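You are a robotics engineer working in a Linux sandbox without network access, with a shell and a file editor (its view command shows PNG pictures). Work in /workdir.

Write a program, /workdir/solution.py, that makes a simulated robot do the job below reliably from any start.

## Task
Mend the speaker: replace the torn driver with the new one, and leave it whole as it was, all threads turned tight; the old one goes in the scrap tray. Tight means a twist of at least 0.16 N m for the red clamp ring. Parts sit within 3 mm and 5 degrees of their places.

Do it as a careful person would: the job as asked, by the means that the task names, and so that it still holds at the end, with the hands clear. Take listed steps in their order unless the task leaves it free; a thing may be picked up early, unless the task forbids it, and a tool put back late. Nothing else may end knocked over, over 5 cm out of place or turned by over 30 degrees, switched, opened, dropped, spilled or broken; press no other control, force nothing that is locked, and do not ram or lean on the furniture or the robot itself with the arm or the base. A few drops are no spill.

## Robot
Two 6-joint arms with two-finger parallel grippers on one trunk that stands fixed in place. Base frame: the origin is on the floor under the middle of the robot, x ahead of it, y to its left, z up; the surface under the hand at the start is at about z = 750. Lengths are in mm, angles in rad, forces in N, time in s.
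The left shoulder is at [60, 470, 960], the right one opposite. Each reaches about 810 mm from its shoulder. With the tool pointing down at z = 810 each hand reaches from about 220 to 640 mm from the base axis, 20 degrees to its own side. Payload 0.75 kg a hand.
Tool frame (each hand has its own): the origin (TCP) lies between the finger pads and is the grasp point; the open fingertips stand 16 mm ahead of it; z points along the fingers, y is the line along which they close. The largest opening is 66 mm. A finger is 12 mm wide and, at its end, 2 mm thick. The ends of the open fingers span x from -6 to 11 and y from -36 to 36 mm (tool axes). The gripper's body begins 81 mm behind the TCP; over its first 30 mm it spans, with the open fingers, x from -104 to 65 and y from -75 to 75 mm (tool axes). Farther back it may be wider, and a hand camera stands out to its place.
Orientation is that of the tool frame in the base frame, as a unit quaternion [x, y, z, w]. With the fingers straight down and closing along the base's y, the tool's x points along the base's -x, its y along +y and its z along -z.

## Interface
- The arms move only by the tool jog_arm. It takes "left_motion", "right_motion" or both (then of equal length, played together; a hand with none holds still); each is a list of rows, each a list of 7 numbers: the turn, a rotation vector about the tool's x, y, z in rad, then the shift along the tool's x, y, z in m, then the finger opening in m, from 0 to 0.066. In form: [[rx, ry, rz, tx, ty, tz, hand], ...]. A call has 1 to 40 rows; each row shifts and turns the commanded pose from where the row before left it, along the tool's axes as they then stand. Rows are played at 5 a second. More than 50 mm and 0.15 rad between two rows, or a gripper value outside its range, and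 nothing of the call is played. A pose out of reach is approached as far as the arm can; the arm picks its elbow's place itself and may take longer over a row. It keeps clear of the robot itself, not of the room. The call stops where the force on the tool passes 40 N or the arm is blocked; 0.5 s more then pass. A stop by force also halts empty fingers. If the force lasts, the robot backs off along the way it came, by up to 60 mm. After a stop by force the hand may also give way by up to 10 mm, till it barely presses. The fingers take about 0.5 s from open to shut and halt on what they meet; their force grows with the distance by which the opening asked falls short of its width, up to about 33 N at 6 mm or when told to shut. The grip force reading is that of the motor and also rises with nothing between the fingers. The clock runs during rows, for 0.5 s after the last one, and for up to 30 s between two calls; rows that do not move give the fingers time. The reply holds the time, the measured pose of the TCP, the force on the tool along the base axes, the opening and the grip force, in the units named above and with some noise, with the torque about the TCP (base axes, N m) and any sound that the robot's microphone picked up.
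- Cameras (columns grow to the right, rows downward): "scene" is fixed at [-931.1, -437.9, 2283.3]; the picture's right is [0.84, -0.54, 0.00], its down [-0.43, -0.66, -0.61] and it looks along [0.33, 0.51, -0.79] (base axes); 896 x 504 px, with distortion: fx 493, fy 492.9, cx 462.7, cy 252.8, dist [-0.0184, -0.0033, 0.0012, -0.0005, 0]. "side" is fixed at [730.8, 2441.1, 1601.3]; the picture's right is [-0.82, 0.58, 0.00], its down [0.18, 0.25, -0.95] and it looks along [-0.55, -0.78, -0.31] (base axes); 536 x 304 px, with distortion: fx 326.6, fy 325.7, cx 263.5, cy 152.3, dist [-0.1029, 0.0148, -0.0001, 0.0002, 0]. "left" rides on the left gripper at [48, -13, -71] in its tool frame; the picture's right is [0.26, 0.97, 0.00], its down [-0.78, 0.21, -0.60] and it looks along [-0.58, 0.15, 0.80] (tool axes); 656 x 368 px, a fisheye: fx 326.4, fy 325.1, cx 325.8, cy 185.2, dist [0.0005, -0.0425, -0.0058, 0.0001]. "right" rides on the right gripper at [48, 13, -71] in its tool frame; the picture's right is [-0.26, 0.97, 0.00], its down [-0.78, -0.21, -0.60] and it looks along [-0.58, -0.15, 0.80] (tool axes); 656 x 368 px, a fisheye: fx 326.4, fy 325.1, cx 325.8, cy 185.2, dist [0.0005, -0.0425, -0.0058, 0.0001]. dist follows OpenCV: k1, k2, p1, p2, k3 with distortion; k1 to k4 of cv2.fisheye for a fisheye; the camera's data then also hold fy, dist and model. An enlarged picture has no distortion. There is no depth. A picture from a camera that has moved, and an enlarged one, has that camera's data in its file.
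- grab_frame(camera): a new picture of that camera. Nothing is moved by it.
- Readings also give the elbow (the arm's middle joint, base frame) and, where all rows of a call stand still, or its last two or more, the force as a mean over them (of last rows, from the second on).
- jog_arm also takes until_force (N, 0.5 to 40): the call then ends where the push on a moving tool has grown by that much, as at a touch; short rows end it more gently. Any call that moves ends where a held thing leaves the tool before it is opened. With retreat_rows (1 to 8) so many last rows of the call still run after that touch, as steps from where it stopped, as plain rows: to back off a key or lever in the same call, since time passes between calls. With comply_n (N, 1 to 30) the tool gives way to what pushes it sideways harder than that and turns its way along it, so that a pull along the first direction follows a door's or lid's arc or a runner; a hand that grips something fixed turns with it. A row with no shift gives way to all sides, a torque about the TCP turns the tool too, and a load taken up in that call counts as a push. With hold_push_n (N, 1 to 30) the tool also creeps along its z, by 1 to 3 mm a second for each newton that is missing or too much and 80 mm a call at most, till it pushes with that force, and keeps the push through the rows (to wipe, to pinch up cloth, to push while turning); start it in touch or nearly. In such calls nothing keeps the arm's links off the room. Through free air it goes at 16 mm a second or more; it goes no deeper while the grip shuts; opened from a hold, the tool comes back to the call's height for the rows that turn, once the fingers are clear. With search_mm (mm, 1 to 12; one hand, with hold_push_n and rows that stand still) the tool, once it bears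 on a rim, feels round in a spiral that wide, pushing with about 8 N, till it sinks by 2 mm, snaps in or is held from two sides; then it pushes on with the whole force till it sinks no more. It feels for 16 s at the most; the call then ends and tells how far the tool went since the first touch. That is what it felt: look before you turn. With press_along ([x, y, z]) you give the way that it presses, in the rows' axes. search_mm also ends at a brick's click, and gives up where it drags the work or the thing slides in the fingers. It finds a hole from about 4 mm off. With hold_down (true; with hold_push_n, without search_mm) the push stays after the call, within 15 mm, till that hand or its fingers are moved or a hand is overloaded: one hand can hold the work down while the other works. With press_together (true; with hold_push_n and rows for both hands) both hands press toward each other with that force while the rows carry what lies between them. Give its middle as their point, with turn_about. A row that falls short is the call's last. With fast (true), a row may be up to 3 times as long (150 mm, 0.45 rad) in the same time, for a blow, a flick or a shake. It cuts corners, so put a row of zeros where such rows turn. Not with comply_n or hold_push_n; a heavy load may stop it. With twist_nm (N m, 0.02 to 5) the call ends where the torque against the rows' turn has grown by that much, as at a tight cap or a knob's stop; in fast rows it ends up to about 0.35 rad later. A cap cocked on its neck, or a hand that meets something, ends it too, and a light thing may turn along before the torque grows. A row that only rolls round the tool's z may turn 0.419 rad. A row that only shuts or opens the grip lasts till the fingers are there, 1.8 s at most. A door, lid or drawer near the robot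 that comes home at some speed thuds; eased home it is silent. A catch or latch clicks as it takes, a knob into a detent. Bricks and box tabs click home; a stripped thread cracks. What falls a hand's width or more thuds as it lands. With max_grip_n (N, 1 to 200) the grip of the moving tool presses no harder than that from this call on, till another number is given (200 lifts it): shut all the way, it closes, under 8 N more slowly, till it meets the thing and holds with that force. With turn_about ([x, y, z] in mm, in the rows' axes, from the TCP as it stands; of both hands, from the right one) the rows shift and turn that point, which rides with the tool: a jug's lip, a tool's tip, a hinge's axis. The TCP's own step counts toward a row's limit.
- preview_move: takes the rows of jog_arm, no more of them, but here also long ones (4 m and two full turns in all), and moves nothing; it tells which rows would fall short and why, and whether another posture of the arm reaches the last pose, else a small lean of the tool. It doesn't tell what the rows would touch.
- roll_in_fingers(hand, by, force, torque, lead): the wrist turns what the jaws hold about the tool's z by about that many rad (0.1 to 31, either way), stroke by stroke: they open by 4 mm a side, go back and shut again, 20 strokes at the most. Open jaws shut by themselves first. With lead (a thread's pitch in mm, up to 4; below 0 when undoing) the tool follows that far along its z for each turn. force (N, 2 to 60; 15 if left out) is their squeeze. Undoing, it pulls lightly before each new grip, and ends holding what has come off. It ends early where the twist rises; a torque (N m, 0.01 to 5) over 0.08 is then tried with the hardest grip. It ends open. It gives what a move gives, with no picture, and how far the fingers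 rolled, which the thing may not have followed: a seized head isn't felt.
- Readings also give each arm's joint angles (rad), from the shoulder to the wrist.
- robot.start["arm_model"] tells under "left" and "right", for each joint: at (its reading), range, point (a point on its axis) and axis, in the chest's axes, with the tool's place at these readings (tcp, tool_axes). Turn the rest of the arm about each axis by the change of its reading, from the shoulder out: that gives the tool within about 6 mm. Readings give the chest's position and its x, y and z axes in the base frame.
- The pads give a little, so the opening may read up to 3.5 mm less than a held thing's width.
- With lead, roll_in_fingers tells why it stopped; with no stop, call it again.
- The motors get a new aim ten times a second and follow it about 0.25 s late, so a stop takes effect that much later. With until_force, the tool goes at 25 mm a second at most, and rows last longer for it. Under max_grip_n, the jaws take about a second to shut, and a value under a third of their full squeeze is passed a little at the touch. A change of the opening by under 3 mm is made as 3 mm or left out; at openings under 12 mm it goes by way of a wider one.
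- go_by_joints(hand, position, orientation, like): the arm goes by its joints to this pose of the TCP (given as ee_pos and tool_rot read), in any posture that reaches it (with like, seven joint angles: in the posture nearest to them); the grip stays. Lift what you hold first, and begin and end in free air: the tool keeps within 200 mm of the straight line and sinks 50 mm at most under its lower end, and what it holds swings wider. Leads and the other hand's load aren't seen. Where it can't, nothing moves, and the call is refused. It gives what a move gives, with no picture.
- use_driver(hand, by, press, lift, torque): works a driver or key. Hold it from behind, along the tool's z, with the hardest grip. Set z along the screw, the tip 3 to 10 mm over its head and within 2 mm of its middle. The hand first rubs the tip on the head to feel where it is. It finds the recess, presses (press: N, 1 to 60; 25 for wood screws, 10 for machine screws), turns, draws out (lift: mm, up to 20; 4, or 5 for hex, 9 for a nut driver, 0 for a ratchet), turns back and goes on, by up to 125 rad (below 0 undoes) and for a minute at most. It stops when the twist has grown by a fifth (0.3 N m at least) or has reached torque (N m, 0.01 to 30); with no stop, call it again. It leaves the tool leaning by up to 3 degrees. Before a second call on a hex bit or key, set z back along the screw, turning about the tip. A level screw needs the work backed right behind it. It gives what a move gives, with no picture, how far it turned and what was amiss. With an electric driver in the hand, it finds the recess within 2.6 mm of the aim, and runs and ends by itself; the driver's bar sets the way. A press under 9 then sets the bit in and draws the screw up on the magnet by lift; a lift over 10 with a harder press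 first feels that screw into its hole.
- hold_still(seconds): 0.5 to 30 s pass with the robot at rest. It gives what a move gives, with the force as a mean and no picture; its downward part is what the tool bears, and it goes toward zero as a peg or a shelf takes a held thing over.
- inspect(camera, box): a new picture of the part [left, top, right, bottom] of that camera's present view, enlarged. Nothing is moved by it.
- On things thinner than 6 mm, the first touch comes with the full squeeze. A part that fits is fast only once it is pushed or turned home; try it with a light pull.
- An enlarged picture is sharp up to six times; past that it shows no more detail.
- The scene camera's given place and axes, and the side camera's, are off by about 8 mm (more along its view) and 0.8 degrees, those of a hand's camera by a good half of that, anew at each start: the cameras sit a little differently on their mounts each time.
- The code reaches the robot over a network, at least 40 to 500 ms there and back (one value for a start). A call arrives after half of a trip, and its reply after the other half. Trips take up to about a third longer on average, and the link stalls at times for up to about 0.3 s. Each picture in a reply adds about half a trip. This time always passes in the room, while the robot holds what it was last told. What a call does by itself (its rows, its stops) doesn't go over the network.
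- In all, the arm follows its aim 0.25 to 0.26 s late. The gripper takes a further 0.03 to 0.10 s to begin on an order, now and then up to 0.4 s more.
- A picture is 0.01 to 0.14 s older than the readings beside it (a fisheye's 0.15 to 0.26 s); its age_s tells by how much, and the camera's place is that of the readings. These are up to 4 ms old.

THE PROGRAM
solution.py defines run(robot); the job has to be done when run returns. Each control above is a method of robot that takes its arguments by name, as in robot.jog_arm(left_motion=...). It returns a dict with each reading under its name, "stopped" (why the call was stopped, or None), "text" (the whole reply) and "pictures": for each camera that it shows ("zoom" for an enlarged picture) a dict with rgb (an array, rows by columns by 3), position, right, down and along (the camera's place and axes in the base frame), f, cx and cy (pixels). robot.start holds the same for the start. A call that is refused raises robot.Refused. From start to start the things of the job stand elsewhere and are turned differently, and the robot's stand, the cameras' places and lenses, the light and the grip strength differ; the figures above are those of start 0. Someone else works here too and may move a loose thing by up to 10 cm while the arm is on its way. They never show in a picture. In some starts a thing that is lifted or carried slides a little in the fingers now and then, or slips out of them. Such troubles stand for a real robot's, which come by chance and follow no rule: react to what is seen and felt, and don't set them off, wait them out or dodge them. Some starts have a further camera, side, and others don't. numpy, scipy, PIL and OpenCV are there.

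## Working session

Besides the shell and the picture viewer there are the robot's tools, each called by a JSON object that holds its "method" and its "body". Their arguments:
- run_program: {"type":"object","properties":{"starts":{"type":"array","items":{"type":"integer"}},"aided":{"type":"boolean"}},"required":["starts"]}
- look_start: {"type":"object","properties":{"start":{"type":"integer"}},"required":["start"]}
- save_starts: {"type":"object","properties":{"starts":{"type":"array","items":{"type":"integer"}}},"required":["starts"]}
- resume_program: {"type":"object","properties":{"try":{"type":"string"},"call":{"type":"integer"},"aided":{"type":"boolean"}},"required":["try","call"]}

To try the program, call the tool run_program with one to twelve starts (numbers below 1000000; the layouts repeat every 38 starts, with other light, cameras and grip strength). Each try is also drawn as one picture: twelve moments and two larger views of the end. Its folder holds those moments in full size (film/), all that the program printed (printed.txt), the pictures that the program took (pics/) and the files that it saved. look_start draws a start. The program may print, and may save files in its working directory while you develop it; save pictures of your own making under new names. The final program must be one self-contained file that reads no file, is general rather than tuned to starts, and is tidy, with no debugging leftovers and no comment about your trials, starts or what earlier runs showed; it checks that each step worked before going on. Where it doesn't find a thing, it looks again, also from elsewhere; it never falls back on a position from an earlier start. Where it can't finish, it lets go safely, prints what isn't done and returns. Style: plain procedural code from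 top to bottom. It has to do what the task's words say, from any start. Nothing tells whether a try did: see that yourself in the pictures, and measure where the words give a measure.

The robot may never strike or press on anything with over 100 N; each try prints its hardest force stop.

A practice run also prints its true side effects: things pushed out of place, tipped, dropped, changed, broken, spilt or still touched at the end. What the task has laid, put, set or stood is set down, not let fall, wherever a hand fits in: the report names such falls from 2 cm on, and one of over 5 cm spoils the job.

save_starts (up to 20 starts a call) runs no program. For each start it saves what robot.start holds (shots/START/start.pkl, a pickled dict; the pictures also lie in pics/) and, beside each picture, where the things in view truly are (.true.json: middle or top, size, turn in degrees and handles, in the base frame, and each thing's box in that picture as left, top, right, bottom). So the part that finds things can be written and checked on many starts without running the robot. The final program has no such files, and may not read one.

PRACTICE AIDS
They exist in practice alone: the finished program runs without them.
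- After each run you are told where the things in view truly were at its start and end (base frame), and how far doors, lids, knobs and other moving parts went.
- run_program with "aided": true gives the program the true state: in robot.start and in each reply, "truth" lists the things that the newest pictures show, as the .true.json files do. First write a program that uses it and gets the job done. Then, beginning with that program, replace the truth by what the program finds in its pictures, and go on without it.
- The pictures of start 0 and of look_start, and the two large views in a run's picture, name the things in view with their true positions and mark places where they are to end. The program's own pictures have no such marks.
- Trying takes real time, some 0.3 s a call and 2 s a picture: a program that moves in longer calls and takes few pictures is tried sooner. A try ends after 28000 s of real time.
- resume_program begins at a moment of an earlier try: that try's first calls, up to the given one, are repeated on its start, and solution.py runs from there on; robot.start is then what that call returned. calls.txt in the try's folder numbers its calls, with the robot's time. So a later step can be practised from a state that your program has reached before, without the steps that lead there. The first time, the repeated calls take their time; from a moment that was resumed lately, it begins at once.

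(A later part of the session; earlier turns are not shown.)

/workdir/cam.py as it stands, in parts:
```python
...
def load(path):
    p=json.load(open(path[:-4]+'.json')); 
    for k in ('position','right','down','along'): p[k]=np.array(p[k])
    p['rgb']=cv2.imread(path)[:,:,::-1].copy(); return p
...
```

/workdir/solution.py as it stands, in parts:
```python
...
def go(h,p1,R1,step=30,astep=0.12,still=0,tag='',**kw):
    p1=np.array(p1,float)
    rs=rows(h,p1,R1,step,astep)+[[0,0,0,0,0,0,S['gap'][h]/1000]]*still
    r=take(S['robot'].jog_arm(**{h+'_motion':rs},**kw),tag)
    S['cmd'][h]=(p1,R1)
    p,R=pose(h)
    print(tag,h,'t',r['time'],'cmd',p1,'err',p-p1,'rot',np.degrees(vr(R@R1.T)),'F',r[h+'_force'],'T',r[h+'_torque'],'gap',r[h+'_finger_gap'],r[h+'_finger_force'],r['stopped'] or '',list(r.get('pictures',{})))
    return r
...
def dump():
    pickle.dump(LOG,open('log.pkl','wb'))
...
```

```bash
cd /workdir
mkdir -p src; cat > src/a_geom.py <<'EOF'
"""Mend the speaker: grille off, clamp ring off, driver swapped, ring tight, grille on.

Lengths are in mm, angles in rad; poses are 4 x 4 matrices in the base frame.
"""
import cv2
import numpy as np
from scipy.spatial import ConvexHull
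from scipy.spatial.transform import Rotation

HANDS = ("left", "right")
SIDE = {"left": 1, "right": -1}
OTHER = {"left": "right", "right": "left"}
MAT = 757.0
UP = np.array([0.0, 0.0, 1.0])

ROBOT = {}   # the robot and its newest readings
ARM = {}     # per hand: kinematics, calibration and what was last commanded
PLACE = {}   # per thing: where it stands
SIGHTS = []  # every sighting that the calibration rests on


# ---------------------------------------------------------------- geometry

def rot(v):
    return cv2.Rodrigues(np.asarray(v, float))[0]


def rotvec(R):
    return Rotation.from_matrix(R[:3, :3]).as_rotvec()


def frame(R=np.eye(3), t=(0, 0, 0)):
    T = np.eye(4)
    T[:3, :3], T[:3, 3] = R, t
    return T


def shift(x, y, z):
    return frame(t=(x, y, z))


def upright(x, y, z, yaw=0.0):
    return frame(rot([0, 0, yaw]), (x, y, z))


def inv(T):
    return frame(T[:3, :3].T, -T[:3, :3].T @ T[:3, 3])


def put(T, points):
    return np.asarray(points, float) @ T[:3, :3].T + T[:3, 3]


def nudge(x):
    return frame(rot(x[3:6]), x[:3])


def gap_between(A, B):
    """The shift and turn that lead from pose A to pose B, in A's axes."""
    D = inv(A) @ B
    return np.r_[D[:3, 3], rotvec(D)]


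def yaw_of(T):
    return np.arctan2(T[1, 0], T[0, 0])


def tilt_of(T):
    return np.arccos(np.clip(T[2, 2], -1, 1))


def wrap(angle):
    return (angle + np.pi) % (2 * np.pi) - np.pi


def tool(position, heading, lean=0.0):
    """Fingers down, the camera looking toward heading; lean tips the fingers that way too."""
    return frame(rot([0, 0, heading]) @ np.diag([-1.0, 1, -1]) @ rot([0, -lean, 0]), position)


def between(A, B, s):
    R = A[:3, :3] @ rot(s * rotvec(A[:3, :3].T @ B[:3, :3]))
    return frame(R, (1 - s) * A[:3, 3] + s * B[:3, 3])


# ---------------------------------------------------------------- kinematics

JOINTS = [0, 1, 3, 4, 5, 6]
MOUNT = {"left": frame(rot([-0.544, -0.4183, 1.2641]), (48, -12.8, -70.7)),
         "right": frame(rot([-0.4484, -0.5822, 1.759]), (48, 12.8, -70.7))}


def square_up(R):
    U, _, Vt = np.linalg.svd(np.asarray(R, float))
    return U @ Vt


def forward(hand, q):
    """The tool's pose and its Jacobian at these joint angles."""
    arm = ARM[hand]
    R, t = np.eye(3), np.zeros(3)
    points, axes = np.zeros((6, 3)), np.zeros((6, 3))
    for j in range(6):
        points[j], axes[j] = R @ arm["point"][j] + t, R @ arm["axis"][j]
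        R = R @ rot(arm["axis"][j] * (q[j] - arm["at"][j]))
        t = points[j] - R @ arm["point"][j]
    T = frame(R, t) @ arm["tool"]
    return T, np.vstack([np.cross(axes, T[:3, 3] - points).T, axes.T])


def true_tool(hand, q, fault=None):
    """Where the tool really is at these motor angles, given the joints' offsets and sag."""
    fault = ARM[hand]["fault"] if fault is None else fault
    return forward(hand, q + fault[:6] + fault[6:12] * forward(hand, q)[1][2] / 500)


def true_camera(hand, q, fault=None):
    fault = ARM[hand]["fault"] if fault is None else fault
    return true_tool(hand, q, fault)[0] @ ARM[hand]["mount"] @ nudge(fault[12:])


def solve(hand, goal, q, model=true_tool):
    """The motor angles near q that bring the tool to goal, and by how much they miss it."""
    q, scale = np.array(q, float), np.array([1, 1, 1, 200, 200, 200])
    low, high = ARM[hand]["range"].T
    for _ in range(40):
        T, J = model(hand, q)
        miss = scale * np.r_[goal[:3, 3] - T[:3, 3], rotvec(goal[:3, :3] @ T[:3, :3].T)]
        if np.linalg.norm(miss) < 0.01:
            break
        J = J * scale[:, None]
        step = np.linalg.solve(J.T @ J + 4 * np.eye(6), J.T @ miss)
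        q = np.clip(q + step * min(1, 0.4 / np.abs(step).max()), low + 0.03, high - 0.03)
    return q, np.linalg.norm(miss)


def posture(hand, goal):
    """The elbow-up, unflipped posture for a pose, or None if it is out of easy reach."""
    wrist = put(goal, [0, 0, -200]) - ARM[hand]["point"][1]
    if not 230 < np.linalg.norm(wrist) < 594:
        return None
    radial = np.arctan2(wrist[1], wrist[0])
    twist = wrap(np.arctan2(-goal[0, 1], goal[1, 1]) - radial)
    seed = [radial * ARM[hand]["axis"][0][2], 0.55, 1.2, 0, 1.3, SIDE[hand] * np.clip(twist, -2.9, 2.9)]
    q, miss = solve(hand, goal, seed)
    return q if miss < 0.1 and 0.25 < q[4] < 2.1 and abs(q[3]) < 1.6 and abs(q[5]) < 2.9 else None
EOF
cat > src/b_move.py <<'EOF'


# ---------------------------------------------------------------- moving

# How far a joint's command has to lead before it slides: [backward, forward].
PLAY = np.array([[-3, 2], [-33, 11], [-7, 12], [-1, 4], [-9, 1.5], [-3, 4]]) / 1000


def read(reply):
    """Note a reply's readings."""
    ROBOT["reply"] = reply
    for hand in HANDS:
        arm = ARM[hand]
        q = np.array(reply[hand + "_joint angles"])[JOINTS]
        T, J = forward(hand, q)
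        miss = np.array(reply[hand + "_ee_pos"]) - T[:3, 3]
        arm["q"] = q + J[:3].T @ np.linalg.solve(J[:3] @ J[:3].T + 150.0 ** 2 * np.eye(3), miss)
        arm["width"] = reply[hand + "_finger_gap"]
    return reply


def set_up(robot):
    start = robot.start
    for store in (ROBOT, ARM, PLACE, SIGHTS):
        store.clear()
    ROBOT["robot"] = robot
    chest = np.array([0, 0, start["chest position"][2]])
    for hand in HANDS:
        model = start["arm_model"][hand]
        axis = np.array(model["axis"])[JOINTS]
        ARM[hand] = {"at": np.array(model["at"])[JOINTS], "range": np.array(model["range"])[JOINTS],
                     "point": np.array(model["point"])[JOINTS] + chest,
                     "axis": axis / np.linalg.norm(axis, axis=1)[:, None],
                     "tool": frame(square_up(model["tool_axes"]).T, model["tcp"] + chest),
                     "fault": np.zeros(18), "mount": MOUNT[hand], "play": PLAY.copy(),
                     "opening": 66.0}
    read(start)
    for arm in ARM.values():
        arm["order"] = arm["q"].copy()


def where(hand):
    return true_tool(hand, ARM[hand]["q"])[0]


def play_rows(orders, **options):
    """Play a list of commanded joint angles per hand; the shorter list waits for the longer."""
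    count = max(len(path) for path in orders.values())
    for first in range(0, count, 40):
        motions = {}
        for hand, path in orders.items():
            rows, before = [], forward(hand, ARM[hand]["order"])[0]
            for k in range(first, min(count, first + 40)):
                ARM[hand]["order"] = path[min(k, len(path) - 1)]
                after = forward(hand, ARM[hand]["order"])[0]
                step = gap_between(before, after)
                rows.append([*step[3:].tolist(), *(step[:3] / 1000).tolist(), ARM[hand]["opening"] / 1000])
                before = after
            motions[hand + "_motion"] = rows
        reply = read(ROBOT["robot"].jog_arm(**motions, **options))
        if reply["stopped"]:
            break
    return reply


def led(hand, path):
    """Commands that make the joints follow a path in spite of their friction, and each joint's last way."""
    arm = ARM[hand]
    low, high = arm["play"].T
    lead = np.clip(arm["order"] - path[0], low, high)
    orders, way, rest = [], np.zeros(6), path[0]
    for q in path[1:]:
        moving = np.abs(q - rest) > 0.0003
        way = np.where(moving, np.sign(q - rest), way)
        rest = np.where(moving, q, rest)
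        lead = np.where(way > 0, high, np.where(way < 0, low, lead))
        if not orders:
            orders.append(path[0] + lead)
        orders.append(rest + lead)
    return orders, way


def learn_play(hand, way, before):
    """Adapt the friction leads to what the last free move showed."""
    arm = ARM[hand]
    for j in np.flatnonzero(way):
        end = int(way[j] > 0)
        change = arm["order"][j] - arm["q"][j] - arm["play"][j, end]
        if abs(arm["q"][j] - before[j]) > 0.001 or change * way[j] > 0:
            change = np.clip(change, -0.012, 0.012) * (1 if j < 3 else 0.6)
            arm["play"][j, end] += change
            if (arm["play"][j, 1] - arm["play"][j, 0]) < 0.5 * np.ptp(PLAY[j]):
                arm["play"][j, 1 - end] += change


def line(hand, goals, step, turn=0.1):
    """Motor angles along straight lines through these poses."""
    path, T = [ARM[hand]["q"]], where(hand)
    for goal in goals:
        gap = gap_between(T, goal)
        count = max(1, int(np.ceil(max(np.linalg.norm(gap[:3]) / step, np.linalg.norm(gap[3:]) / turn))))
        for k in range(1, count + 1):
            path.append(solve(hand, between(T, goal, k / count), path[-1])[0])
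        T = goal
    return path


def move(hand, *goals, step=20.0, free=True):
    before = ARM[hand]["q"]
    orders, way = led(hand, line(hand, goals, step))
    reply = play_rows({hand: orders + orders[-1:]})
    if free and not reply["stopped"]:
        learn_play(hand, way, before)
    return reply


def miss_of(hand, goal):
    gap = gap_between(goal, where(hand))
    return max(np.linalg.norm(gap[:3]), 80 * np.linalg.norm(gap[3:]))


def settle(hand, goal, within=0.4, tries=6):
    for _ in range(tries):
        if miss_of(hand, goal) < within:
            break
        move(hand, goal, step=5.0)
    return miss_of(hand, goal)


def swing(hand, q_goal):
    """Go to a posture joint by joint, through free air."""
    q = ARM[hand]["q"]
    count = 2
    while True:
        path = [q + (q_goal - q) * s for s in np.linspace(0, 1, count)]
        poses = [forward(hand, p)[0] for p in path]
        steps = np.array([gap_between(a, b) for a, b in zip(poses, poses[1:])])
        excess = max(np.linalg.norm(steps[:, :3], axis=1).max() / 25, np.linalg.norm(steps[:, 3:], axis=1).max() / 0.12)
        if excess <= 1:
            break
        count = int(count * excess) + 1
    orders, way = led(hand, path)
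    reply = play_rows({hand: orders + orders[-1:]})
    if not reply["stopped"]:
        learn_play(hand, way, q)
    return reply


def grip(hand, opening, **options):
    ARM[hand]["opening"] = float(opening)
    play_rows({hand: [ARM[hand]["order"]]}, **options)
    return ARM[hand]["width"]
EOF
cat > src/c_vis.py <<'EOF'


# ---------------------------------------------------------------- pictures

def pixels(picture, X):
    """Pixels of points given in the camera's axes."""
    X = np.atleast_2d(X)
    if picture.get("model") == "fisheye":
        r = np.hypot(X[:, 0], X[:, 1]) + 1e-9
        angle = np.arctan2(r, X[:, 2])
        scale = angle * np.polyval([*picture["dist"][::-1], 1], angle ** 2) / r
    else:
        scale = 1 / np.maximum(X[:, 2], 1e-3)
    return np.c_[picture["cx"] + picture["f"] * X[:, 0] * scale,
                 picture["cy"] + picture.get("fy", picture["f"]) * X[:, 1] * scale]


def sample(image, uv):
    uv = uv.astype(np.float32)
    return cv2.remap(image, uv[..., 0], uv[..., 1], cv2.INTER_LINEAR, borderMode=cv2.BORDER_REPLICATE)


def finger_corners(width, side):
    corners = np.array([[9.1, 0, 16], [-0.95, 0, 16], [9.1, 1.5, 16.25], [-0.95, 1.5, 16.25],
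                        [13.65, 2.8, -14], [-11.2, 2.8, -14], [15.05, 15.05, -14], [-9.2, 15.05, -14]])
    return (corners + [0, width / 2, 0]) * [1, side, 1]


def cover(picture, points):
    """Mark what lies behind the hull of these points (camera's axes) as hidden."""
    s = np.linspace(0, 1, 6)[:, None, None, None]
    X = (points[:, None] * s + points[None] * (1 - s)).reshape(-1, 3)
    uv = np.clip(pixels(picture, X[X[:, 2] > 8]), -3000, 3000).astype(np.int32)
    if len(uv) > 2:
        hull = cv2.convexHull(uv)
        cv2.fillConvexPoly(picture["hidden"], hull, 1)
        cv2.polylines(picture["hidden"], [hull], True, 1, 5)


def develop(picture, hand, fingers=True):
    arm = ARM[hand]
    picture = dict(picture, hand=hand, q=arm["q"].copy())
    picture["soft"] = cv2.GaussianBlur(picture["rgb"].astype(np.float32), (0, 0), 0.8)
    picture["hidden"] = np.zeros(picture["rgb"].shape[:2], np.uint8)
    for side in (1, -1) if fingers else ():
        corners = finger_corners(arm["width"], side)
        corners[4:] += 1.3 * (corners[4:] - corners[:4])
        cover(picture, put(inv(arm["mount"]), corners))
    return picture


def eye(picture):
    return true_camera(picture["hand"], picture["q"])


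def photo(hand, fingers=True):
    return develop(ROBOT["robot"].grab_frame(camera=hand)["pictures"][hand], hand, fingers)


def close_up(hand, points, fingers=True):
    """An enlarged picture round these points of the base frame."""
    lens = ROBOT["robot"].start["pictures"][hand]
    height, width = lens["rgb"].shape[:2]
    uv = pixels(lens, put(inv(true_camera(hand, ARM[hand]["q"])), points))
    low = np.clip(uv.min(0) - 8, 0, [width - 60, height - 60])
    high = np.clip(uv.max(0) + 8, low + 59, [width - 1, height - 1])
    reply = ROBOT["robot"].inspect(camera=hand, box=[int(v) for v in (*low, *high)])
    return develop(reply["pictures"]["zoom"], hand, fingers)


# ---------------------------------------------------------------- fitting outlines
# An outline is a table of edge samples: point, tangent, outward direction, and the
# mix of red, green and blue that grows from inside to outside.

def straight(a, b, outward, colour, step=2.0, trim=1.5):
    a, b = np.array(a, float), np.array(b, float)
    length = np.linalg.norm(b - a)
    trim = min(trim, length / 3)
    s = np.linspace(trim, length - trim, max(2, int(length / step)))[:, None] / length
    return np.hstack([a + (b - a) * s, np.tile([*(b - a) / length, *outward, *colour], (len(s), 1))])


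def circle(radius, z, colour, x=0.0, count=72):
    angle = np.arange(count) * 2 * np.pi / count
    out = np.c_[np.cos(angle), np.sin(angle), 0 * angle]
    return np.hstack([out * radius + [x, 0, z], np.cross(UP, out), out, np.tile(colour, (count, 1))])


def rectangle(a, b, z, colour):
    return np.vstack([straight([-a, s * b, z], [a, s * b, z], [0, s, 0], colour) for s in (1, -1)]
                     + [straight([s * a, -b, z], [s * a, b, z], [s, 0, 0], colour) for s in (1, -1)])


def silhouette(corners, viewer, colour, step=2.0, trim=1.5, open_end=()):
    rays = corners - viewer
    ahead = (rays / np.linalg.norm(rays, axis=1)[:, None]).mean(0)
    across = np.linalg.svd(ahead[None])[2][1:]
    ring = ConvexHull(rays @ across.T / (rays @ ahead)[:, None]).vertices
    parts = []
    for i, j in zip(ring, np.roll(ring, -1)):
        if i not in open_end or j not in open_end:
            normal = np.cross(rays[i], rays[j])
            normal *= -np.sign(normal @ ahead) / np.linalg.norm(normal)
            parts.append(straight(corners[i], corners[j], normal, colour, step, trim))
    return np.vstack(parts)


def find_edges(picture, T, outline, reach, least):
    """For each sample: the strongest edge across it within reach (mm), its normal, whether found, whether in view."""
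    X = put(T, outline[:, :3])
    uv = pixels(picture, X)
    along = pixels(picture, put(T, outline[:, :3] + 0.05 * outline[:, 3:6])) - uv
    along /= np.linalg.norm(along, axis=1)[:, None] + 1e-12
    normal = np.c_[along[:, 1], -along[:, 0]]
    outward = pixels(picture, put(T, outline[:, :3] + 0.05 * outline[:, 6:9])) - uv
    normal *= np.where((outward * normal).sum(1) < 0, -1, 1)[:, None]
    half = int(np.ceil(max(2.5, reach * picture["f"] / np.median(np.linalg.norm(X, axis=1))))) + 2
    steps = np.arange(-half, half + 1)
    spots = uv[:, None] + steps[None, :, None] * normal[:, None]
    colours = sum(sample(picture["soft"], spots + k * along[:, None]) for k in range(-2, 3)) / 5
    slope = np.gradient((colours * outline[:, None, 9:12]).sum(2), axis=1)
    size = np.array(picture["hidden"].shape[::-1])
    blind = ((spots < 2) | (spots > size - 3)).any(2) | (sample(picture["hidden"], spots) > 0)
    k = np.argmax((np.where(blind, 0, slope) * (1 - 0.5 * (steps / half) ** 2))[:, 1:-1], 1) + 1
    i = np.arange(len(k))
    a, b, c = slope[i, k - 1], slope[i, k], slope[i, k + 1]
    in_view = ~blind[:, half] & (X[:, 2] > 5)
    found = in_view & (b >= least) & (b >= a) & (b >= c) & ~blind[i, k]
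    offset = steps[k] + 0.5 * (a - c) / np.minimum(a - 2 * b + c, -1e-6)
    return uv + offset[:, None] * normal, normal, found, in_view


def fit(picture, guess, shape, reaches, doubt, least=2.0, prior=None):
    """Fit a shape (a function of the viewer's place that gives its outline); poses are in the camera's axes."""
    T, prior = guess, guess if prior is None else prior
    hold = np.asarray(doubt, float) ** -2
    for reach in reaches:
        outline = shape(inv(T)[:3, 3])
        edges, normal, found, in_view = find_edges(picture, T, outline, reach, least)
        if found.sum() < 12:
            return {"pose": T, "match": 0.0, "shown": 0.0, "outline": outline}
        points, edges, normal = outline[found, :3], edges[found], normal[found]
        per_mm = picture["f"] / np.median(np.linalg.norm(put(T, points), axis=1))
        for share in (0.5, 0.35, 0.25, 0.2, 0.15, 0.15):
            r, *moved = [((pixels(picture, put(T @ nudge(d), points)) - edges) * normal).sum(1)
                         for d in np.vstack([np.zeros(6), 1e-4 * np.eye(6)])]
            J = (np.array(moved) - r).T / 1e-4
            width = max(0.5, share * reach * per_mm)
            weight = (1 + (r / width) ** 2) ** -2 / (2 * width) ** 2
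            firmness = J.T @ (J * weight[:, None])
            T = T @ nudge(-np.linalg.solve(firmness + np.diag(hold),
                                           J.T @ (weight * r) + hold * gap_between(prior, T)))
    close = np.abs(r) < max(1.0, 0.35 * per_mm)
    return {"pose": T, "match": close.sum() / in_view.sum(), "shown": in_view.mean(),
            "firmness": firmness, "outline": outline}


def find_mount(picture):
    """Find the camera's true place on the hand from the fingers' outlines."""
    hand = picture["hand"]

    def fingers(viewer):
        return np.vstack([silhouette(finger_corners(ARM[hand]["width"], side), viewer, (0.33, 0.33, 0.33),
                                     0.7, 0.7, (4, 5, 6, 7)) for side in (1, -1)])

    given = inv(MOUNT[hand])
    fits = [fit(picture, given @ shift(x, y, 0), fingers, (6, 4, 2, 1, 0.5), [5] * 3 + [0.006] * 3, prior=given)
            for x in (0, -6, 6) for y in (0, -6, 6)]
    best = max(fits, key=lambda f: f["match"])
    if best["match"] > 0.6:
        ARM[hand]["mount"] = inv(best["pose"])
    return best["match"]


# ---------------------------------------------------------------- calibration
# A hand's fault holds six joint offsets, six sags and what is left of its camera's misplacement.

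FAULT_SIZE = np.array([0.02, 0.02, 0.02, 0.06, 0.03, 0.06, 1e-5, 0.01, 0.01, 0.01, 0.01, 1e-5,
                       0.3, 0.3, 0.3, 0.004, 0.004, 0.004])
SIGHT_NOISE = np.array([0.25, 0.25, 0.3, 0.002, 0.002, 0.002])


def stand(name, T):
    """Note that a thing now stands upright at a new place."""
    PLACE[name] = {"spot": np.array([T[0, 3], T[1, 3], yaw_of(T)]), "z": T[2, 3]}


def pose_of(place):
    x, y, yaw = place["spot"]
    return upright(x, y, place["z"], yaw)


def at(name):
    return pose_of(PLACE[name])


def calibrate(picture, name, result):
    """Add a sighting of a standing thing; fit both arms' faults and the things' places to all sightings."""
    spread = np.linalg.inv(result["firmness"] * 4 + np.diag([1e-4] * 3 + [1e-2] * 3)) + np.diag(SIGHT_NOISE ** 2)
    SIGHTS.append({"hand": picture["hand"], "q": picture["q"], "pose": result["pose"], "place": PLACE[name],
                   "weight": np.linalg.cholesky(np.linalg.inv(spread)).T})
    places = list({id(s["place"]): s["place"] for s in SIGHTS}.values())
    hold = np.r_[FAULT_SIZE, FAULT_SIZE, np.tile([1e3, 1e3, 10], len(places))] ** -2
    for _ in range(6):
        normal, pull = np.diag(hold), np.zeros(len(hold))
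        pull[:36] = hold[:36] * np.r_[ARM["left"]["fault"], ARM["right"]["fault"]]
        for sight in SIGHTS:
            r, J = sight_error(sight)
            first = 36 + 3 * [id(p) for p in places].index(id(sight["place"]))
            columns = np.r_[18 * HANDS.index(sight["hand"]) + np.arange(18), first + np.arange(3)]
            trust = 1 if sight is SIGHTS[-1] and len(SIGHTS) < 8 else 1 / (1 + r @ r / 30)
            normal[np.ix_(columns, columns)] += trust * J.T @ J
            pull[columns] += trust * J.T @ r
        step = -np.linalg.solve(normal, pull)
        for k, hand in enumerate(HANDS):
            ARM[hand]["fault"] = ARM[hand]["fault"] + step[18 * k:18 * k + 18]
        for k, place in enumerate(places):
            place["spot"] = place["spot"] + step[36 + 3 * k:39 + 3 * k]
        if step @ normal @ step < 0.05:
            break


def sight_error(sight):
    """A sighting's weighted error, and how the hand's fault and the thing's place change it."""
    hand, q = sight["hand"], sight["q"]
    T, J = true_tool(hand, q)
    camera, thing = true_camera(hand, q), pose_of(sight["place"])
    R, view = thing[:3, :3], camera[:3, :3]
    joints = np.vstack([J[:3] + np.cross(J[3:].T, thing[:3, 3] - T[:3, 3]).T, J[3:]])
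    mount = np.block([[view, np.cross(view.T, thing[:3, 3] - camera[:3, 3]).T], [np.zeros((3, 3)), view]])
    moves = np.hstack([-joints, -joints * J[2] / 500, -mount, np.eye(6)[:, [0, 1, 5]]])
    moves = np.vstack([R.T @ moves[:3], R.T @ moves[3:]])
    return sight["weight"] @ gap_between(camera @ sight["pose"], thing), sight["weight"] @ moves
EOF
cat > dev.py <<'EOF'


# ---- development helpers
import pickle, traceback
np.set_printoptions(precision=2, suppress=True, linewidth=200)
LOGF = []
def say(*a):
    LOGF.append(' '.join(str(x) for x in a))
def truth(name):
    return ROBOT.get('truth', {}).get(name)
def spy(robot):
    class R:
        Refused = robot.Refused
        start = robot.start
        def __getattr__(s, n):
            def f(**k):
                r = getattr(robot, n)(**k); ROBOT['calls'] = ROBOT.get('calls', 0) + 1
                for t in r.get('truth') or []: ROBOT.setdefault('truth', {})[t['name']] = t
                extra = [l for l in r['text'].split('\n') if not l.startswith(('left', 'right', 'chest', 'time', 'taken')) and 'of its own' not in l]
                if extra or r['stopped']: say('   #%d' % ROBOT['calls'], n, r['stopped'], extra)
                return r
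            return f
    return R()
def state(tag, h, goal=None):
    r = ROBOT['reply']; T = where(h); a = ARM[h]
    e = '' if goal is None else 'err %s %s' % (T[:3, 3] - goal[:3, 3], np.degrees(rotvec(T[:3, :3] @ goal[:3, :3].T)))
    say('#%d' % ROBOT.get('calls', 0), tag, h[0], T[:3, 3].round(1), e, 'lead', ((a['order'] - a['q']) * 1000).round().astype(int), 'F', r[h + '_force'], 'T', r[h + '_torque'], 'w', r[h + '_finger_gap'], r[h + '_finger_force'])
def tell(*names):
    for n, t in ROBOT.get('truth', {}).items():
        if any(k in n for k in names): say('      ', n, t.get('centre'), t.get('yaw'), 'tilt', t.get('tilt'), t.get('foot_top_z'), t.get('size'))
def draw(p, res, name, sc=1):
    im = cv2.resize(p['rgb'][:, :, ::-1].copy(), None, fx=sc, fy=sc, interpolation=cv2.INTER_CUBIC)
    for u in (pixels(p, put(res['pose'], res['outline'][:, :3])) + 0.5) * sc - 0.5:
        if abs(u).max() < 5000: cv2.circle(im, (int(u[0] * 16), int(u[1] * 16)), 10, (0, 255, 255), -1, cv2.LINE_AA, 4)
    cv2.imwrite(name, im)
KEEP = []
def keep(tag, p):
    KEEP.append(dict({k: v for k, v in p.items() if k not in ('soft',)}, tag=tag, eye=eye(p), toolpose=where(p['hand']), mount=ARM[p['hand']]['mount'], width=ARM[p['hand']]['width'], truth=dict(ROBOT.get('truth', {})), call=ROBOT.get('calls')))
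    return p
def save_state(name):
    pickle.dump((ARM, PLACE, SIGHTS, {k: v for k, v in ROBOT.items() if k not in ('robot', 'reply')}), open(name, 'wb'))
def wrap_run(job):
    def run(robot):
        try:
            job(spy(robot))
        except Exception:
            print(traceback.format_exc()[-700:]); say(traceback.format_exc())
        open('log.txt', 'w').write('\n'.join(LOGF) + '\n'); pickle.dump(KEEP, open('keep.pkl', 'wb'))
    return run
EOF
cat > x_common.py <<'EOF'

def grille_top(viewer): return rectangle(60, 30, 56, (-1, 0, 0))
def view_pose(target, heading, lean, dist, up=0.2):
    T = tool((0, 0, 0), heading, lean)
    return None
def look_pose(hand, target, heading, lean, dist):
    T = tool((0, 0, 0), heading, lean)
    ray = T[:3, :3] @ np.array([-0.42, 0.11 * SIDE[hand], 0.9])
    T[:3, 3] = np.array(target) - dist * ray - T[:3, :3] @ MOUNT[hand][:3, 3]
    return T
def see_speaker(h, wide=False):
    p = photo(h); T0 = inv(eye(p)) @ at('speaker')
    fits = [fit(p, T0 @ shift(x, y, 0), grille_top, (14, 8, 4, 2, 1, .7), [20] * 3 + [.1] * 3, 8) for x in ((0, -15, 15) if wide else (0,)) for y in ((0, -15, 15) if wide else (0,))]
    r = max(fits, key=lambda f: f['match']); e = gap_between(at('speaker'), eye(p) @ r['pose'])
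    say('see', h, '%.2f %.2f' % (r['match'], r['shown']), 'surprise', e[:3], np.degrees(e[3:]))
    if r['match'] > 0.7: calibrate(p, 'speaker', r)
    return r
def park(h):
    swing(h, posture(h, tool((380, SIDE[h] * 300, 950), -SIDE[h] * 0.5)))
def begin(robot):
    set_up(robot)
    for t in robot.start['truth']: ROBOT.setdefault('truth', {})[t['name']] = t
    for h in HANDS: say('mount', find_mount(develop(robot.start['pictures'][h], h, False)))
    g = truth('grey speaker grille'); stand('speaker', upright(*g['centre'][:2], MAT, np.radians(g['yaw'])))
    for h in HANDS: park(h)
    for h in ('right', 'left'):
        c = put(at('speaker'), [0, 0, 56]); rad = np.arctan2(c[1] - SIDE[h] * 470, c[0] - 60)
        for k, (hd, ln, d) in enumerate(((0, 0.1, 240), (0.9, 0.1, 200), (-0.9, 0.1, 200), (0, 0.3, 190))):
            for extra in (0, .15, .3, .45, .6):
                T = look_pose(h, c, rad + hd * (1 - extra), ln + extra, d); q = posture(h, T)
                if q is not None: break
            if q is None or T[2, 3] < 850: say('no view', h, k); continue
            swing(h, q); state('view', h, T); see_speaker(h, k == 0)
        say('fault', np.degrees(ARM[h]['fault'][:12]), ARM[h]['fault'][12:15], np.degrees(ARM[h]['fault'][15:]), 'spot', PLACE['speaker']['spot'][:2], np.degrees(PLACE['speaker']['spot'][2]))
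        park(h)
EOF
cat > x1.py <<'EOF'
def job(robot):
    begin(robot)
    S = at('speaker'); yaw = yaw_of(S); h = 'left'
    T = tool(put(S, [0, 0, 110]), yaw); swing(h, posture(h, T)); state('over', h, T)
    rng = np.random.default_rng(0)
    for k in range(6):
        G = shift(*rng.uniform(-1, 1, 3) * (10 if k < 3 else 2)) @ T
        for i in range(4):
            move(h, G, step=5); state('try%d' % i, h, G)
        say((ARM[h]['play'] * 1000).round(1).tolist())
    settle(h, T); see_speaker(h)
    for z in (-8, -16, -24):
        G = shift(0, 0, z) @ T; move(h, G, step=3); state('down', h, G)
    see_speaker(h)
    T = tool((400, 60, 900), -0.0); swing(h, posture(h, T))
    T = tool((400, -130, 830), 1.3, 0.7); swing('right', posture('right', T)); keep('hand', photo('right'))
    T = tool((400, 60, 900), -1.4); swing(h, posture(h, T)); keep('hand', photo('right'))
run = wrap_run(job)
EOF
cat > build.sh <<'EOF'
#!/bin/sh
cat src/a_geom.py src/b_move.py src/c_vis.py dev.py "$@" > solution.py
EOF
chmod +x build.sh; ./build.sh x_common.py x1.py; python3 - <<'EOF'
import pickle,solution as s,numpy as np
class R: start=pickle.load(open('shots/0/start.pkl','rb'))
s.set_up(R)
for h in s.HANDS:
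    print(s.ARM[h]['axis'][[0,5]], s.ARM[h]['q'])
    for hd in (-2.5,-1,0,1,2.5): print(h,hd,s.posture(h,s.tool((400,s.SIDE[h]*100,850),hd,0.1)))
EOF
```

```text
[[ 0.    0.   -1.  ]
 [ 0.01 -0.01  1.  ]] [0.89 0.24 1.44 0.   1.47 0.89]
left -2.5 [ 0.79  0.64  1.32  0.11  1.19 -1.75]
left -1 [ 0.82  0.57  1.45  0.02  1.02 -0.19]
left 0 [ 0.86  0.59  1.41 -0.09  1.07  0.9 ]
left 1 [ 0.87  0.65  1.3  -0.1   1.22  1.9 ]
left 2.5 None
[[ 0.    0.    1.  ]
 [-0.01 -0.01 -1.  ]] [0.92 0.38 1.12 0.   1.66 0.92]
right -2.5 None
right -1 [ 0.87  0.66  1.3  -0.1   1.22  1.9 ]
right 0 [ 0.86  0.59  1.41 -0.09  1.07  0.9 ]
right 1 [ 0.82  0.57  1.45  0.02  1.02 -0.19]
right 2.5 [ 0.79  0.64  1.32  0.11  1.19 -1.75]
```

{"method": "run_program", "body": {"starts": [0,1], "aided": true}}

```text
start 0: the program ran to its end; ended at 125 s after 61 calls; force stops 0; side effects: none; picture: runs/008_start0/film.png
truly, at the start (base frame, mm): black speaker housing middle [356.0, 71.0, 777.0], turned -88.0 degrees; new driver middle [371.0, -64.0, 769.0], turned -63.0 degrees; grey speaker grille middle [356.0, 71.0, 800.0], turned -88.0 degrees; scrap top [418.0, -215.0, 761.0], turned -90.0 degrees; teal kit board middle [448.0, -5.0, 758.0], turned -90.0 degrees; scrap tray middle [418.0, -215.0, 768.0], turned -90.0 degrees
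truly, at the end (base frame, mm): black speaker housing middle [356.0, 71.0, 777.0], turned -88.0 degrees; new driver middle [371.0, -64.0, 769.0], turned -63.0 degrees; grey speaker grille middle [356.0, 71.0, 800.0], turned -88.0 degrees; scrap top [418.0, -215.0, 761.0], turned -90.0 degrees; scrap tray middle [418.0, -215.0, 768.0], turned -90.0 degrees; teal kit board middle [448.0, -5.0, 758.0], turned -90.0 degrees; leaflet middle [738.0, -5.0, 883.0], turned -90.0 degrees

start 1: the program ran to its end; ended at 60 s after 20 calls; force stops 0; side effects: none; picture: runs/008_start1/film.png
truly, at the start (base frame, mm): black speaker housing middle [426.0, -55.0, 777.0], turned -96.0 degrees; new driver middle [351.0, 127.0, 769.0], turned -129.0 degrees; grey speaker grille middle [426.0, -55.0, 800.0], turned -96.0 degrees; scrap top [407.0, -209.0, 761.0], turned -91.0 degrees; teal kit board middle [441.0, 0.0, 758.0], turned -91.0 degrees; scrap tray middle [407.0, -209.0, 768.0], turned -91.0 degrees
truly, at the end (base frame, mm): black speaker housing middle [426.0, -55.0, 777.0], turned -96.0 degrees; new driver middle [351.0, 127.0, 769.0], turned -129.0 degrees; grey speaker grille middle [426.0, -55.0, 800.0], turned -96.0 degrees; scrap top [407.0, -209.0, 761.0], turned -91.0 degrees; scrap tray middle [407.0, -209.0, 768.0], turned -91.0 degrees; teal kit board middle [441.0, 0.0, 758.0], turned -91.0 degrees; yellow cloth middle [704.0, 422.0, 772.0], its own corners [[594.0, 391.0, 751.0], [717.0, 386.0, 751.0], [748.0, 503.0, 751.0], [675.0, 368.0, 772.0]], 18% lying open
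truly, parts that move: spares box lid flap turns from 90 (shut) to 0 (open) degrees: 0 at the start, 0 to 0 on the way, 0 at the end
Traceback (most recent call last):
  File "solution.py", line 576, in run
    job(spy(robot))
    ~~~^^^^^^^^^^^^
  File "solution.py", line 619, in job
    T = tool(put(S, [0, 0, 110]), yaw); swing(h, posture(h, T)); state('over', h, T)
                                        ~~~~~^^^^^^^^^^^^^^^^^^
  File "solution.py", line 281, in swing
    path = [q + (q_goal - q) * s for s in np.linspace(0, 1, count)]
                 ~~~~~~~^~~
TypeError: unsupported operand type(s) for -: 'NoneType' and 'float'
```

```bash
cd /workdir; cat > last.sh <<'EOF'
#!/bin/sh
# prints the newest run folder of a start
ls -d runs/*_start$1 runs/*_start$1_* 2>/dev/null | sort | tail -1
EOF
chmod +x last.sh; cut -c1-150 $(./last.sh 0)/log.txt; grep -v -E "^#.*(try|view)" $(./last.sh 1)/log.txt | cut -c1-190
```

```text
mount 1.0
mount 1.0
#3 view r [310.7  19.  952.2] err [-1.21  0.29 -0.08] [-0.24 -0.16  0.06] lead [ 2 10 -5  4 -2  1] F [-9.5, -19.8, -5.8] T [0.24, -0.2, 0.02] w 66.0 0
see right 0.97 1.00 surprise [13.79  7.2  -4.71] [ 0.94 -2.8  -0.55]
#5 view r [365.3  25.5 918.2] err [-0.39  1.14  0.06] [-0.09  0.01  0.04] lead [-5  2 10  8 -9 -4] F [-15.1, -22.5, -4.9] T [0.23, -0.19, -0.05] w 66.
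see right 0.91 1.00 surprise [-2.28  0.43 -0.91] [ 0.61  0.4  -0.13]
#7 view r [292.9  58.7 899. ] err [ -1.28  -2.42 -10.97] [-0.86  0.31  0.49] lead [  2 -27  -5   2   4   7] F [5.1, 12.5, -2.7] T [0.06, 0.09, 0.03] w
see right 0.99 0.88 surprise [-0.68 -0.    1.46] [-0.19 -0.26 -0.25]
#9 view r [320.3  21.1 898.4] err [ 0.22 -1.12 -1.03] [ 0.03 -0.05 -0.25] lead [ -4 -25  -2   9   2  -8] F [7.9, 17.3, -1.6] T [-0.37, 0.09, 0.0] w 66
see right 0.97 0.98 surprise [-1.    0.31  0.55] [-0.24 -0.17  0.01]
fault [-0.   -0.67  0.19  2.46 -1.54 -2.16  0.   -0.15 -0.2  -0.26 -0.02  0.  ] [-0.07 -0.02 -0.1 ] [0.04 0.14 0.14] spot [351.89  76.53] -86.50366906
#12 view l [301.6 120.8 956.2] err [ 0.56 -1.47  3.92] [-0.2  -0.52  0.01] lead [  3  15 -10   0  -6   3] F [-6.4, 9.9, -1.5] T [0.21, 0.18, 0.0] w 66
see left 1.00 1.00 surprise [10.54  6.97  1.15] [ 1.01 -0.09 -3.43]
#14 view l [304.4  70.3 917.3] err [-0.52  1.47 -0.84] [0.36 0.13 0.02] lead [  4  15 -12  -1   5   5] F [-7.0, 13.5, -2.0] T [-0.22, -0.07, -0.02] w 
see left 0.97 0.91 surprise [ 1.15 -0.27  1.73] [ 0.65 -0.11  0.28]
#16 view l [356.2 121.9 917.2] err [ 1.06 -2.16 -0.97] [-0.17  0.13  0.38] lead [ -2 -29  10   0  -4  -4] F [9.3, -11.9, 0.1] T [0.1, 0.03, -0.03] w 6
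see left 1.00 1.00 surprise [-2.22 -0.98 -2.56] [ 0.33 -0.09 -0.12]
#18 view l [309.3 120.4 901.4] err [-0.35  0.51  1.95] [-0.2  -0.03  0.06] lead [  4 -22   8  -4  -5   6] F [8.4, -10.8, -2.1] T [0.17, 0.16, 0.02] w 
see left 1.00 1.00 surprise [ 0.96 -0.83  0.26] [-0.62 -0.   -0.2 ]
fault [-1.34 -0.18  0.04  1.75  0.53  0.08  0.    0.07 -0.42  0.2  -0.34  0.  ] [-0.02  0.   -0.03] [-0.08  0.41  0.32] spot [358.32  73.89] -87.83636
#21 over l [359.1  74.9 866. ] err [ 0.83  0.97 -1.02] [ 0.3  -0.24 -0.  ] lead [  4  13 -11   0  -4  -3] F [-7.9, 11.7, 0.7] T [0.21, 0.1, 0.06] w 66
#22 try0 l [360.1  67.3 857.2] err [-0.92 -1.96 -0.67] [ 0.04  0.   -0.15] lead [ 0  9 -5  2 -6 -3] F [-8.8, 12.4, 0.9] T [0.27, 0.1, 0.01] w 66.0 0.0
#23 try1 l [362.7  68.2 857.2] err [ 1.62 -1.1  -0.58] [-0.2  -0.08 -0.2 ] lead [ -4 -26  14   1  -3   3] F [7.7, -11.9, -1.6] T [-0.06, -0.15, 0.03] 
#24 try2 l [360.2  72.9 853.5] err [-0.81  3.62 -4.32] [0.65 0.35 0.34] lead [  2 -30   4  -1   3   1] F [9.6, -13.5, -1.8] T [0.07, 0.12, 0.01] w 66.
#25 try3 l [363.   67.9 859.5] err [ 1.9  -1.37  1.72] [-0.11 -0.2   0.09] lead [  3 -32  -4   3  -2  -3] F [3.6, -4.5, -4.1] T [0.26, 0.05, 0.01] w 6
[[-3.6, 3.1], [-32.4, 8.6], [-3.5, 15.0], [-1.8, 2.6], [-3.8, 3.4], [-2.7, 3.2]]
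#26 try0 l [347.4  81.4 873.6] err [-1.27  1.22 -1.61] [ 0.34  0.13 -0.26] lead [  2 -33  10   4   3   6] F [9.6, -12.5, -3.2] T [-0.18, -0.2, -0.05] 
#27 try1 l [348.2  80.5 875.3] err [-0.48  0.31  0.02] [0.06 0.08 0.25] lead [ -4 -32  -5   3  -5   0] F [0.8, -0.4, -6.1] T [0.08, 0.1, -0.01] w 66.0
#28 try2 l [349.7  80.3 875.7] err [1.05 0.17 0.49] [-0.15 -0.11 -0.2 ] lead [-2 10 -5 -2 -2  3] F [-8.2, 11.8, -0.6] T [-0.06, -0.12, 0.0] w 66.0 0.0
#29 try3 l [348.9  80.6 875.3] err [ 0.27  0.44 -0.  ] [0.16 0.   0.35] lead [ 2  9 -3  0  1 -1] F [-7.7, 12.3, -0.9] T [-0.28, -0.12, 0.05] w 66.0 0.
[[-3.8, 2.1], [-32.0, 8.9], [-5.0, 9.9], [-1.8, 3.4], [-4.7, 1.7], [-3.3, 1.5]]
#30 try0 l [360.3  78.3 868.6] err [-0.17 -0.16  0.72] [ 0.04 -0.1   0.21] lead [-5 10 -5  5 -6 -9] F [-8.6, 12.3, -0.3] T [0.07, -0.01, 0.01] w 66.0 
#31 try1 l [359.3  79.5 865.5] err [-1.2   0.99 -2.33] [ 0.28  0.21 -0.29] lead [-6  8  5  5 -5 -2] F [-5.5, 7.5, 0.8] T [-0.21, -0.14, 0.02] w 66.0 0
#32 try2 l [359.9  79.6 866.5] err [-0.51  1.08 -1.4 ] [ 0.08  0.29 -0.07] lead [ -4 -33  -8   1   2   6] F [-0.9, 0.5, -7.1] T [-0.17, -0.17, -0.09] 
#33 try3 l [360.1  78.2 868.5] err [-0.35 -0.27  0.63] [ 0.11 -0.04 -0.09] lead [  1 -33  -6   0  -1   3] F [1.5, -0.1, -7.3] T [-0.05, 0.08, 0.03] w 
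[[-4.0, 0.6], [-32.7, 8.1], [-6.2, 5.1], [-0.7, 4.7], [-6.8, -0.2], [-4.1, 3.7]]
#34 try0 l [360.8  73.6 866.4] err [ 0.75 -1.51  1.36] [-0.15 -0.25 -0.07] lead [-1  8  0  7 -7  3] F [-8.9, 12.8, 0.6] T [0.01, -0.04, -0.07] w 66.0 
#35 try1 l [360.3  74.5 865.1] err [ 0.27 -0.64  0.07] [-0.16 -0.04  0.03] lead [ -4 -33  12   5  -5  -4] F [9.4, -11.8, -2.5] T [-0.07, -0.14, -0.02]
#36 try2 l [360.1  76.8 864.7] err [ 0.01  1.6  -0.29] [ 0.24  0.08 -0.07] lead [ -3 -32   9   1  -2  -2] F [6.6, -8.8, -4.3] T [-0.3, -0.08, -0.01] w
#37 try3 l [361.3  74.6 866.2] err [ 1.23 -0.51  1.18] [-0.16 -0.25  0.28] lead [ 0  8 -1  7 -6 -2] F [-9.3, 12.4, -0.3] T [-0.14, -0.17, -0.05] w 66.
[[-3.9, -0.2], [-32.0, 8.5], [-0.7, 8.9], [0.2, 6.3], [-6.4, -0.7], [-4.1, 0.1]]
#38 try0 l [358.9  73.7 866.7] err [-0.81  1.69 -1.18] [-0.01  0.05  0.01] lead [  1  13 -13   5   6  -3] F [-9.2, 13.5, -0.4] T [-0.14, -0.22, 0.0] w
#39 try1 l [360.8  70.9 869.2] err [ 1.02 -1.16  1.33] [ 0.08 -0.19  0.02] lead [ 0 10 -3  4 -2 -2] F [-8.8, 14.7, -1.2] T [-0.26, -0.13, -0.04] w 66.
#40 try2 l [359.4  71.7 867. ] err [-0.39 -0.37 -0.95] [-0.13  0.1  -0.01] lead [ -4 -33   7   3  -3  -4] F [9.2, -14.5, -1.2] T [0.25, 0.09, 0.02] w 
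#41 try3 l [360.   72.2 867.5] err [ 0.25  0.2  -0.38] [-0.04  0.04 -0.11] lead [ -3 -33  -3   0   3   3] F [3.3, -4.7, -5.5] T [-0.18, -0.08, 0.02] w
[[-3.9, -0.3], [-33.3, 9.9], [-3.3, 7.1], [0.0, 4.0], [-4.3, 2.7], [-4.1, 2.1]]
#42 try0 l [357.7  75.1 868.3] err [ 0.65 -0.24  1.09] [-0.37 -0.21 -0.12] lead [  1 -29   3  -1   3   6] F [10.4, -14.7, -1.5] T [0.19, 0.18, -0.01] 
#43 try1 l [357.7  75.8 868.2] err [0.69 0.47 1.04] [ 0.31 -0.03 -0.17] lead [ 1  9 -1  3 -2  6] F [-8.8, 12.5, -0.7] T [-0.22, -0.11, -0.04] w 66.0 0
#44 try2 l [356.6  75.3 866. ] err [-0.45 -0.09 -1.15] [-0.08  0.14  0.27] lead [  1 -30   7   3  -2   2] F [10.9, -14.4, -1.2] T [0.26, 0.09, -0.05] 
#45 try3 l [356.   76.2 867. ] err [-1.01  0.9  -0.21] [ 0.17  0.32 -0.  ] lead [  1 -30  -4  -1  -1  -2] F [-1.5, 1.5, -6.9] T [-0.25, -0.17, 0.03] w
[[-3.9, 1.1], [-29.8, 8.5], [-4.5, 7.2], [0.0, 4.6], [-6.5, 0.5], [-3.1, 3.4]]
see left 0.99 0.77 surprise [1.4  0.93 0.26] [ 0.5  -0.09  0.09]
#53 down l [359.7  73.1 860.2] err [ 1.39 -0.79  1.24] [-0.27 -0.35 -0.27] lead [ 2 10 10  2 -4  8] F [2.8, -3.2, 5.1] T [0.26, 0.1, -0.03] w 66.0 0.1
#54 down l [357.3  74.2 849. ] err [-1.    0.33 -1.96] [-0.03  0.18  0.22] lead [ 1  9  5  2 -1  4] F [-2.5, 6.5, 1.3] T [-0.25, -0.1, -0.02] w 66.0 0
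#55 down l [357.3  74.6 843. ] err [-1.    0.75 -0.03] [ 0.36  0.34 -0.01] lead [  1   8   7  -1 -13  -4] F [-3.3, 5.8, 3.9] T [0.19, 0.22, 0.05] w 66
see left 0.84 0.78 surprise [0.17 0.04 0.38] [-0.   -0.49 -0.16]
mount 0.9908256880733946
mount 0.9862385321100917
see right 1.00 1.00 surprise [ 8.04 19.6  -0.65] [ 4.6  -3.01 -1.82]
see right 1.00 1.00 surprise [-5.66  1.64 -1.17] [ 0.69 -0.15 -0.17]
see right 1.00 0.93 surprise [-0.76 -0.97  1.5 ] [-0.59  0.06 -0.01]
see right 1.00 0.84 surprise [-0.76 -0.01  0.61] [-0.11  0.19 -0.02]
fault [-0.   -0.18 -0.38  6.26  0.84 -4.78  0.   -0.06 -0.25  0.33 -0.28 -0.  ] [-0.04 -0.17 -0.1 ] [-0.11  0.07  0.05] spot [409.16 -36.81] -94.30402678952645
see left 1.00 1.00 surprise [22.59 21.78  1.83] [ 2.26  1.24 -6.35]
see left 1.00 0.91 surprise [0.78 1.44 0.97] [ 0.79  0.13 -0.11]
see left 1.00 1.00 surprise [ 0.19  1.62 -0.9 ] [ 0.67 -0.44  0.06]
see left 0.98 0.98 surprise [-0.56 -0.15  0.08] [ 0.24  0.19 -0.04]
fault [-1.48 -0.32 -0.06  2.83  1.18  2.76  0.   -0.11 -0.13 -0.49  0.16 -0.  ] [ 0.   -0.02 -0.02] [0.02 0.17 0.11] spot [426.54 -52.77] -96.43606437135409
Traceback (most recent call last):
  File "solution.py", line 576, in run
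    job(spy(robot))
    ~~~^^^^^^^^^^^^
  File "solution.py", line 619, in job
    T = tool(put(S, [0, 0, 110]), yaw); swing(h, posture(h, T)); state('over', h, T)
                                        ~~~~~^^^^^^^^^^^^^^^^^^
  File "solution.py", line 281, in swing
    path = [q + (q_goal - q) * s for s in np.linspace(0, 1, count)]
                 ~~~~~~~^~~
TypeError: unsupported operand type(s) for -: 'NoneType' and 'float'
```

```bash
cd /workdir; cat > x2.py <<'EOF'
def job(robot):
    set_up(robot); h='left'
    T = tool((400,130,880), -0.8); swing(h, posture(h, T)); a=ARM[h]
    base=a['q']+PLAY.mean(1); play_rows({h:[base]*3})
    for j,amp,st in ((0,8,1),(1,30,2),(2,18,1.5),(3,8,1),(4,12,1),(5,8,1)):
        seq=np.r_[np.arange(0,amp,st),np.arange(amp,-amp,-st),np.arange(-amp,0.1,st)]
        q0=a['q'].copy(); out=[]; oth=[]
        for s in seq:
            o=base.copy(); o[j]+=s/1000; r=play_rows({h:[o]})
            out.append('%g:%.1f'%(s,(a['q'][j]-base[j])*1000)); oth.append(a['q']-q0)
        say(j,' '.join(out)); say('   ptp',np.ptp(oth,axis=0)*1000)
    for k in range(8):
        r=read(robot.hold_still(seconds=0.5)); say(r['left_ee_pos'],r['left_joint angles'],r['left_force'],r['left_torque'])
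run = wrap_run(job)
EOF
./build.sh x2.py
```

```text
(no output)
```

{"method": "run_program", "body": {"starts": [0]}}

```text
start 0: the program ran to its end; ended at 217 s after 268 calls; force stops 0; side effects: none; picture: runs/009_start0/film.png
truly, at the start (base frame, mm): black speaker housing middle [356.0, 71.0, 777.0], turned -88.0 degrees; new driver middle [371.0, -64.0, 769.0], turned -63.0 degrees; grey speaker grille middle [356.0, 71.0, 800.0], turned -88.0 degrees; scrap top [418.0, -215.0, 761.0], turned -90.0 degrees; teal kit board middle [448.0, -5.0, 758.0], turned -90.0 degrees; scrap tray middle [418.0, -215.0, 768.0], turned -90.0 degrees
truly, at the end (base frame, mm): black speaker housing middle [356.0, 71.0, 777.0], turned -88.0 degrees; new driver middle [371.0, -64.0, 769.0], turned -63.0 degrees; grey speaker grille middle [356.0, 71.0, 800.0], turned -88.0 degrees; scrap top [418.0, -215.0, 761.0], turned -90.0 degrees; teal kit board middle [448.0, -5.0, 758.0], turned -90.0 degrees; scrap tray middle [418.0, -215.0, 768.0], turned -90.0 degrees; leaflet middle [738.0, -5.0, 883.0], turned -90.0 degrees; yellow cloth middle [704.0, 422.0, 772.0], its own corners [[594.0, 391.0, 751.0], [717.0, 386.0, 751.0], [748.0, 503.0, 751.0], [675.0, 368.0, 772.0]], 18% lying open
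```

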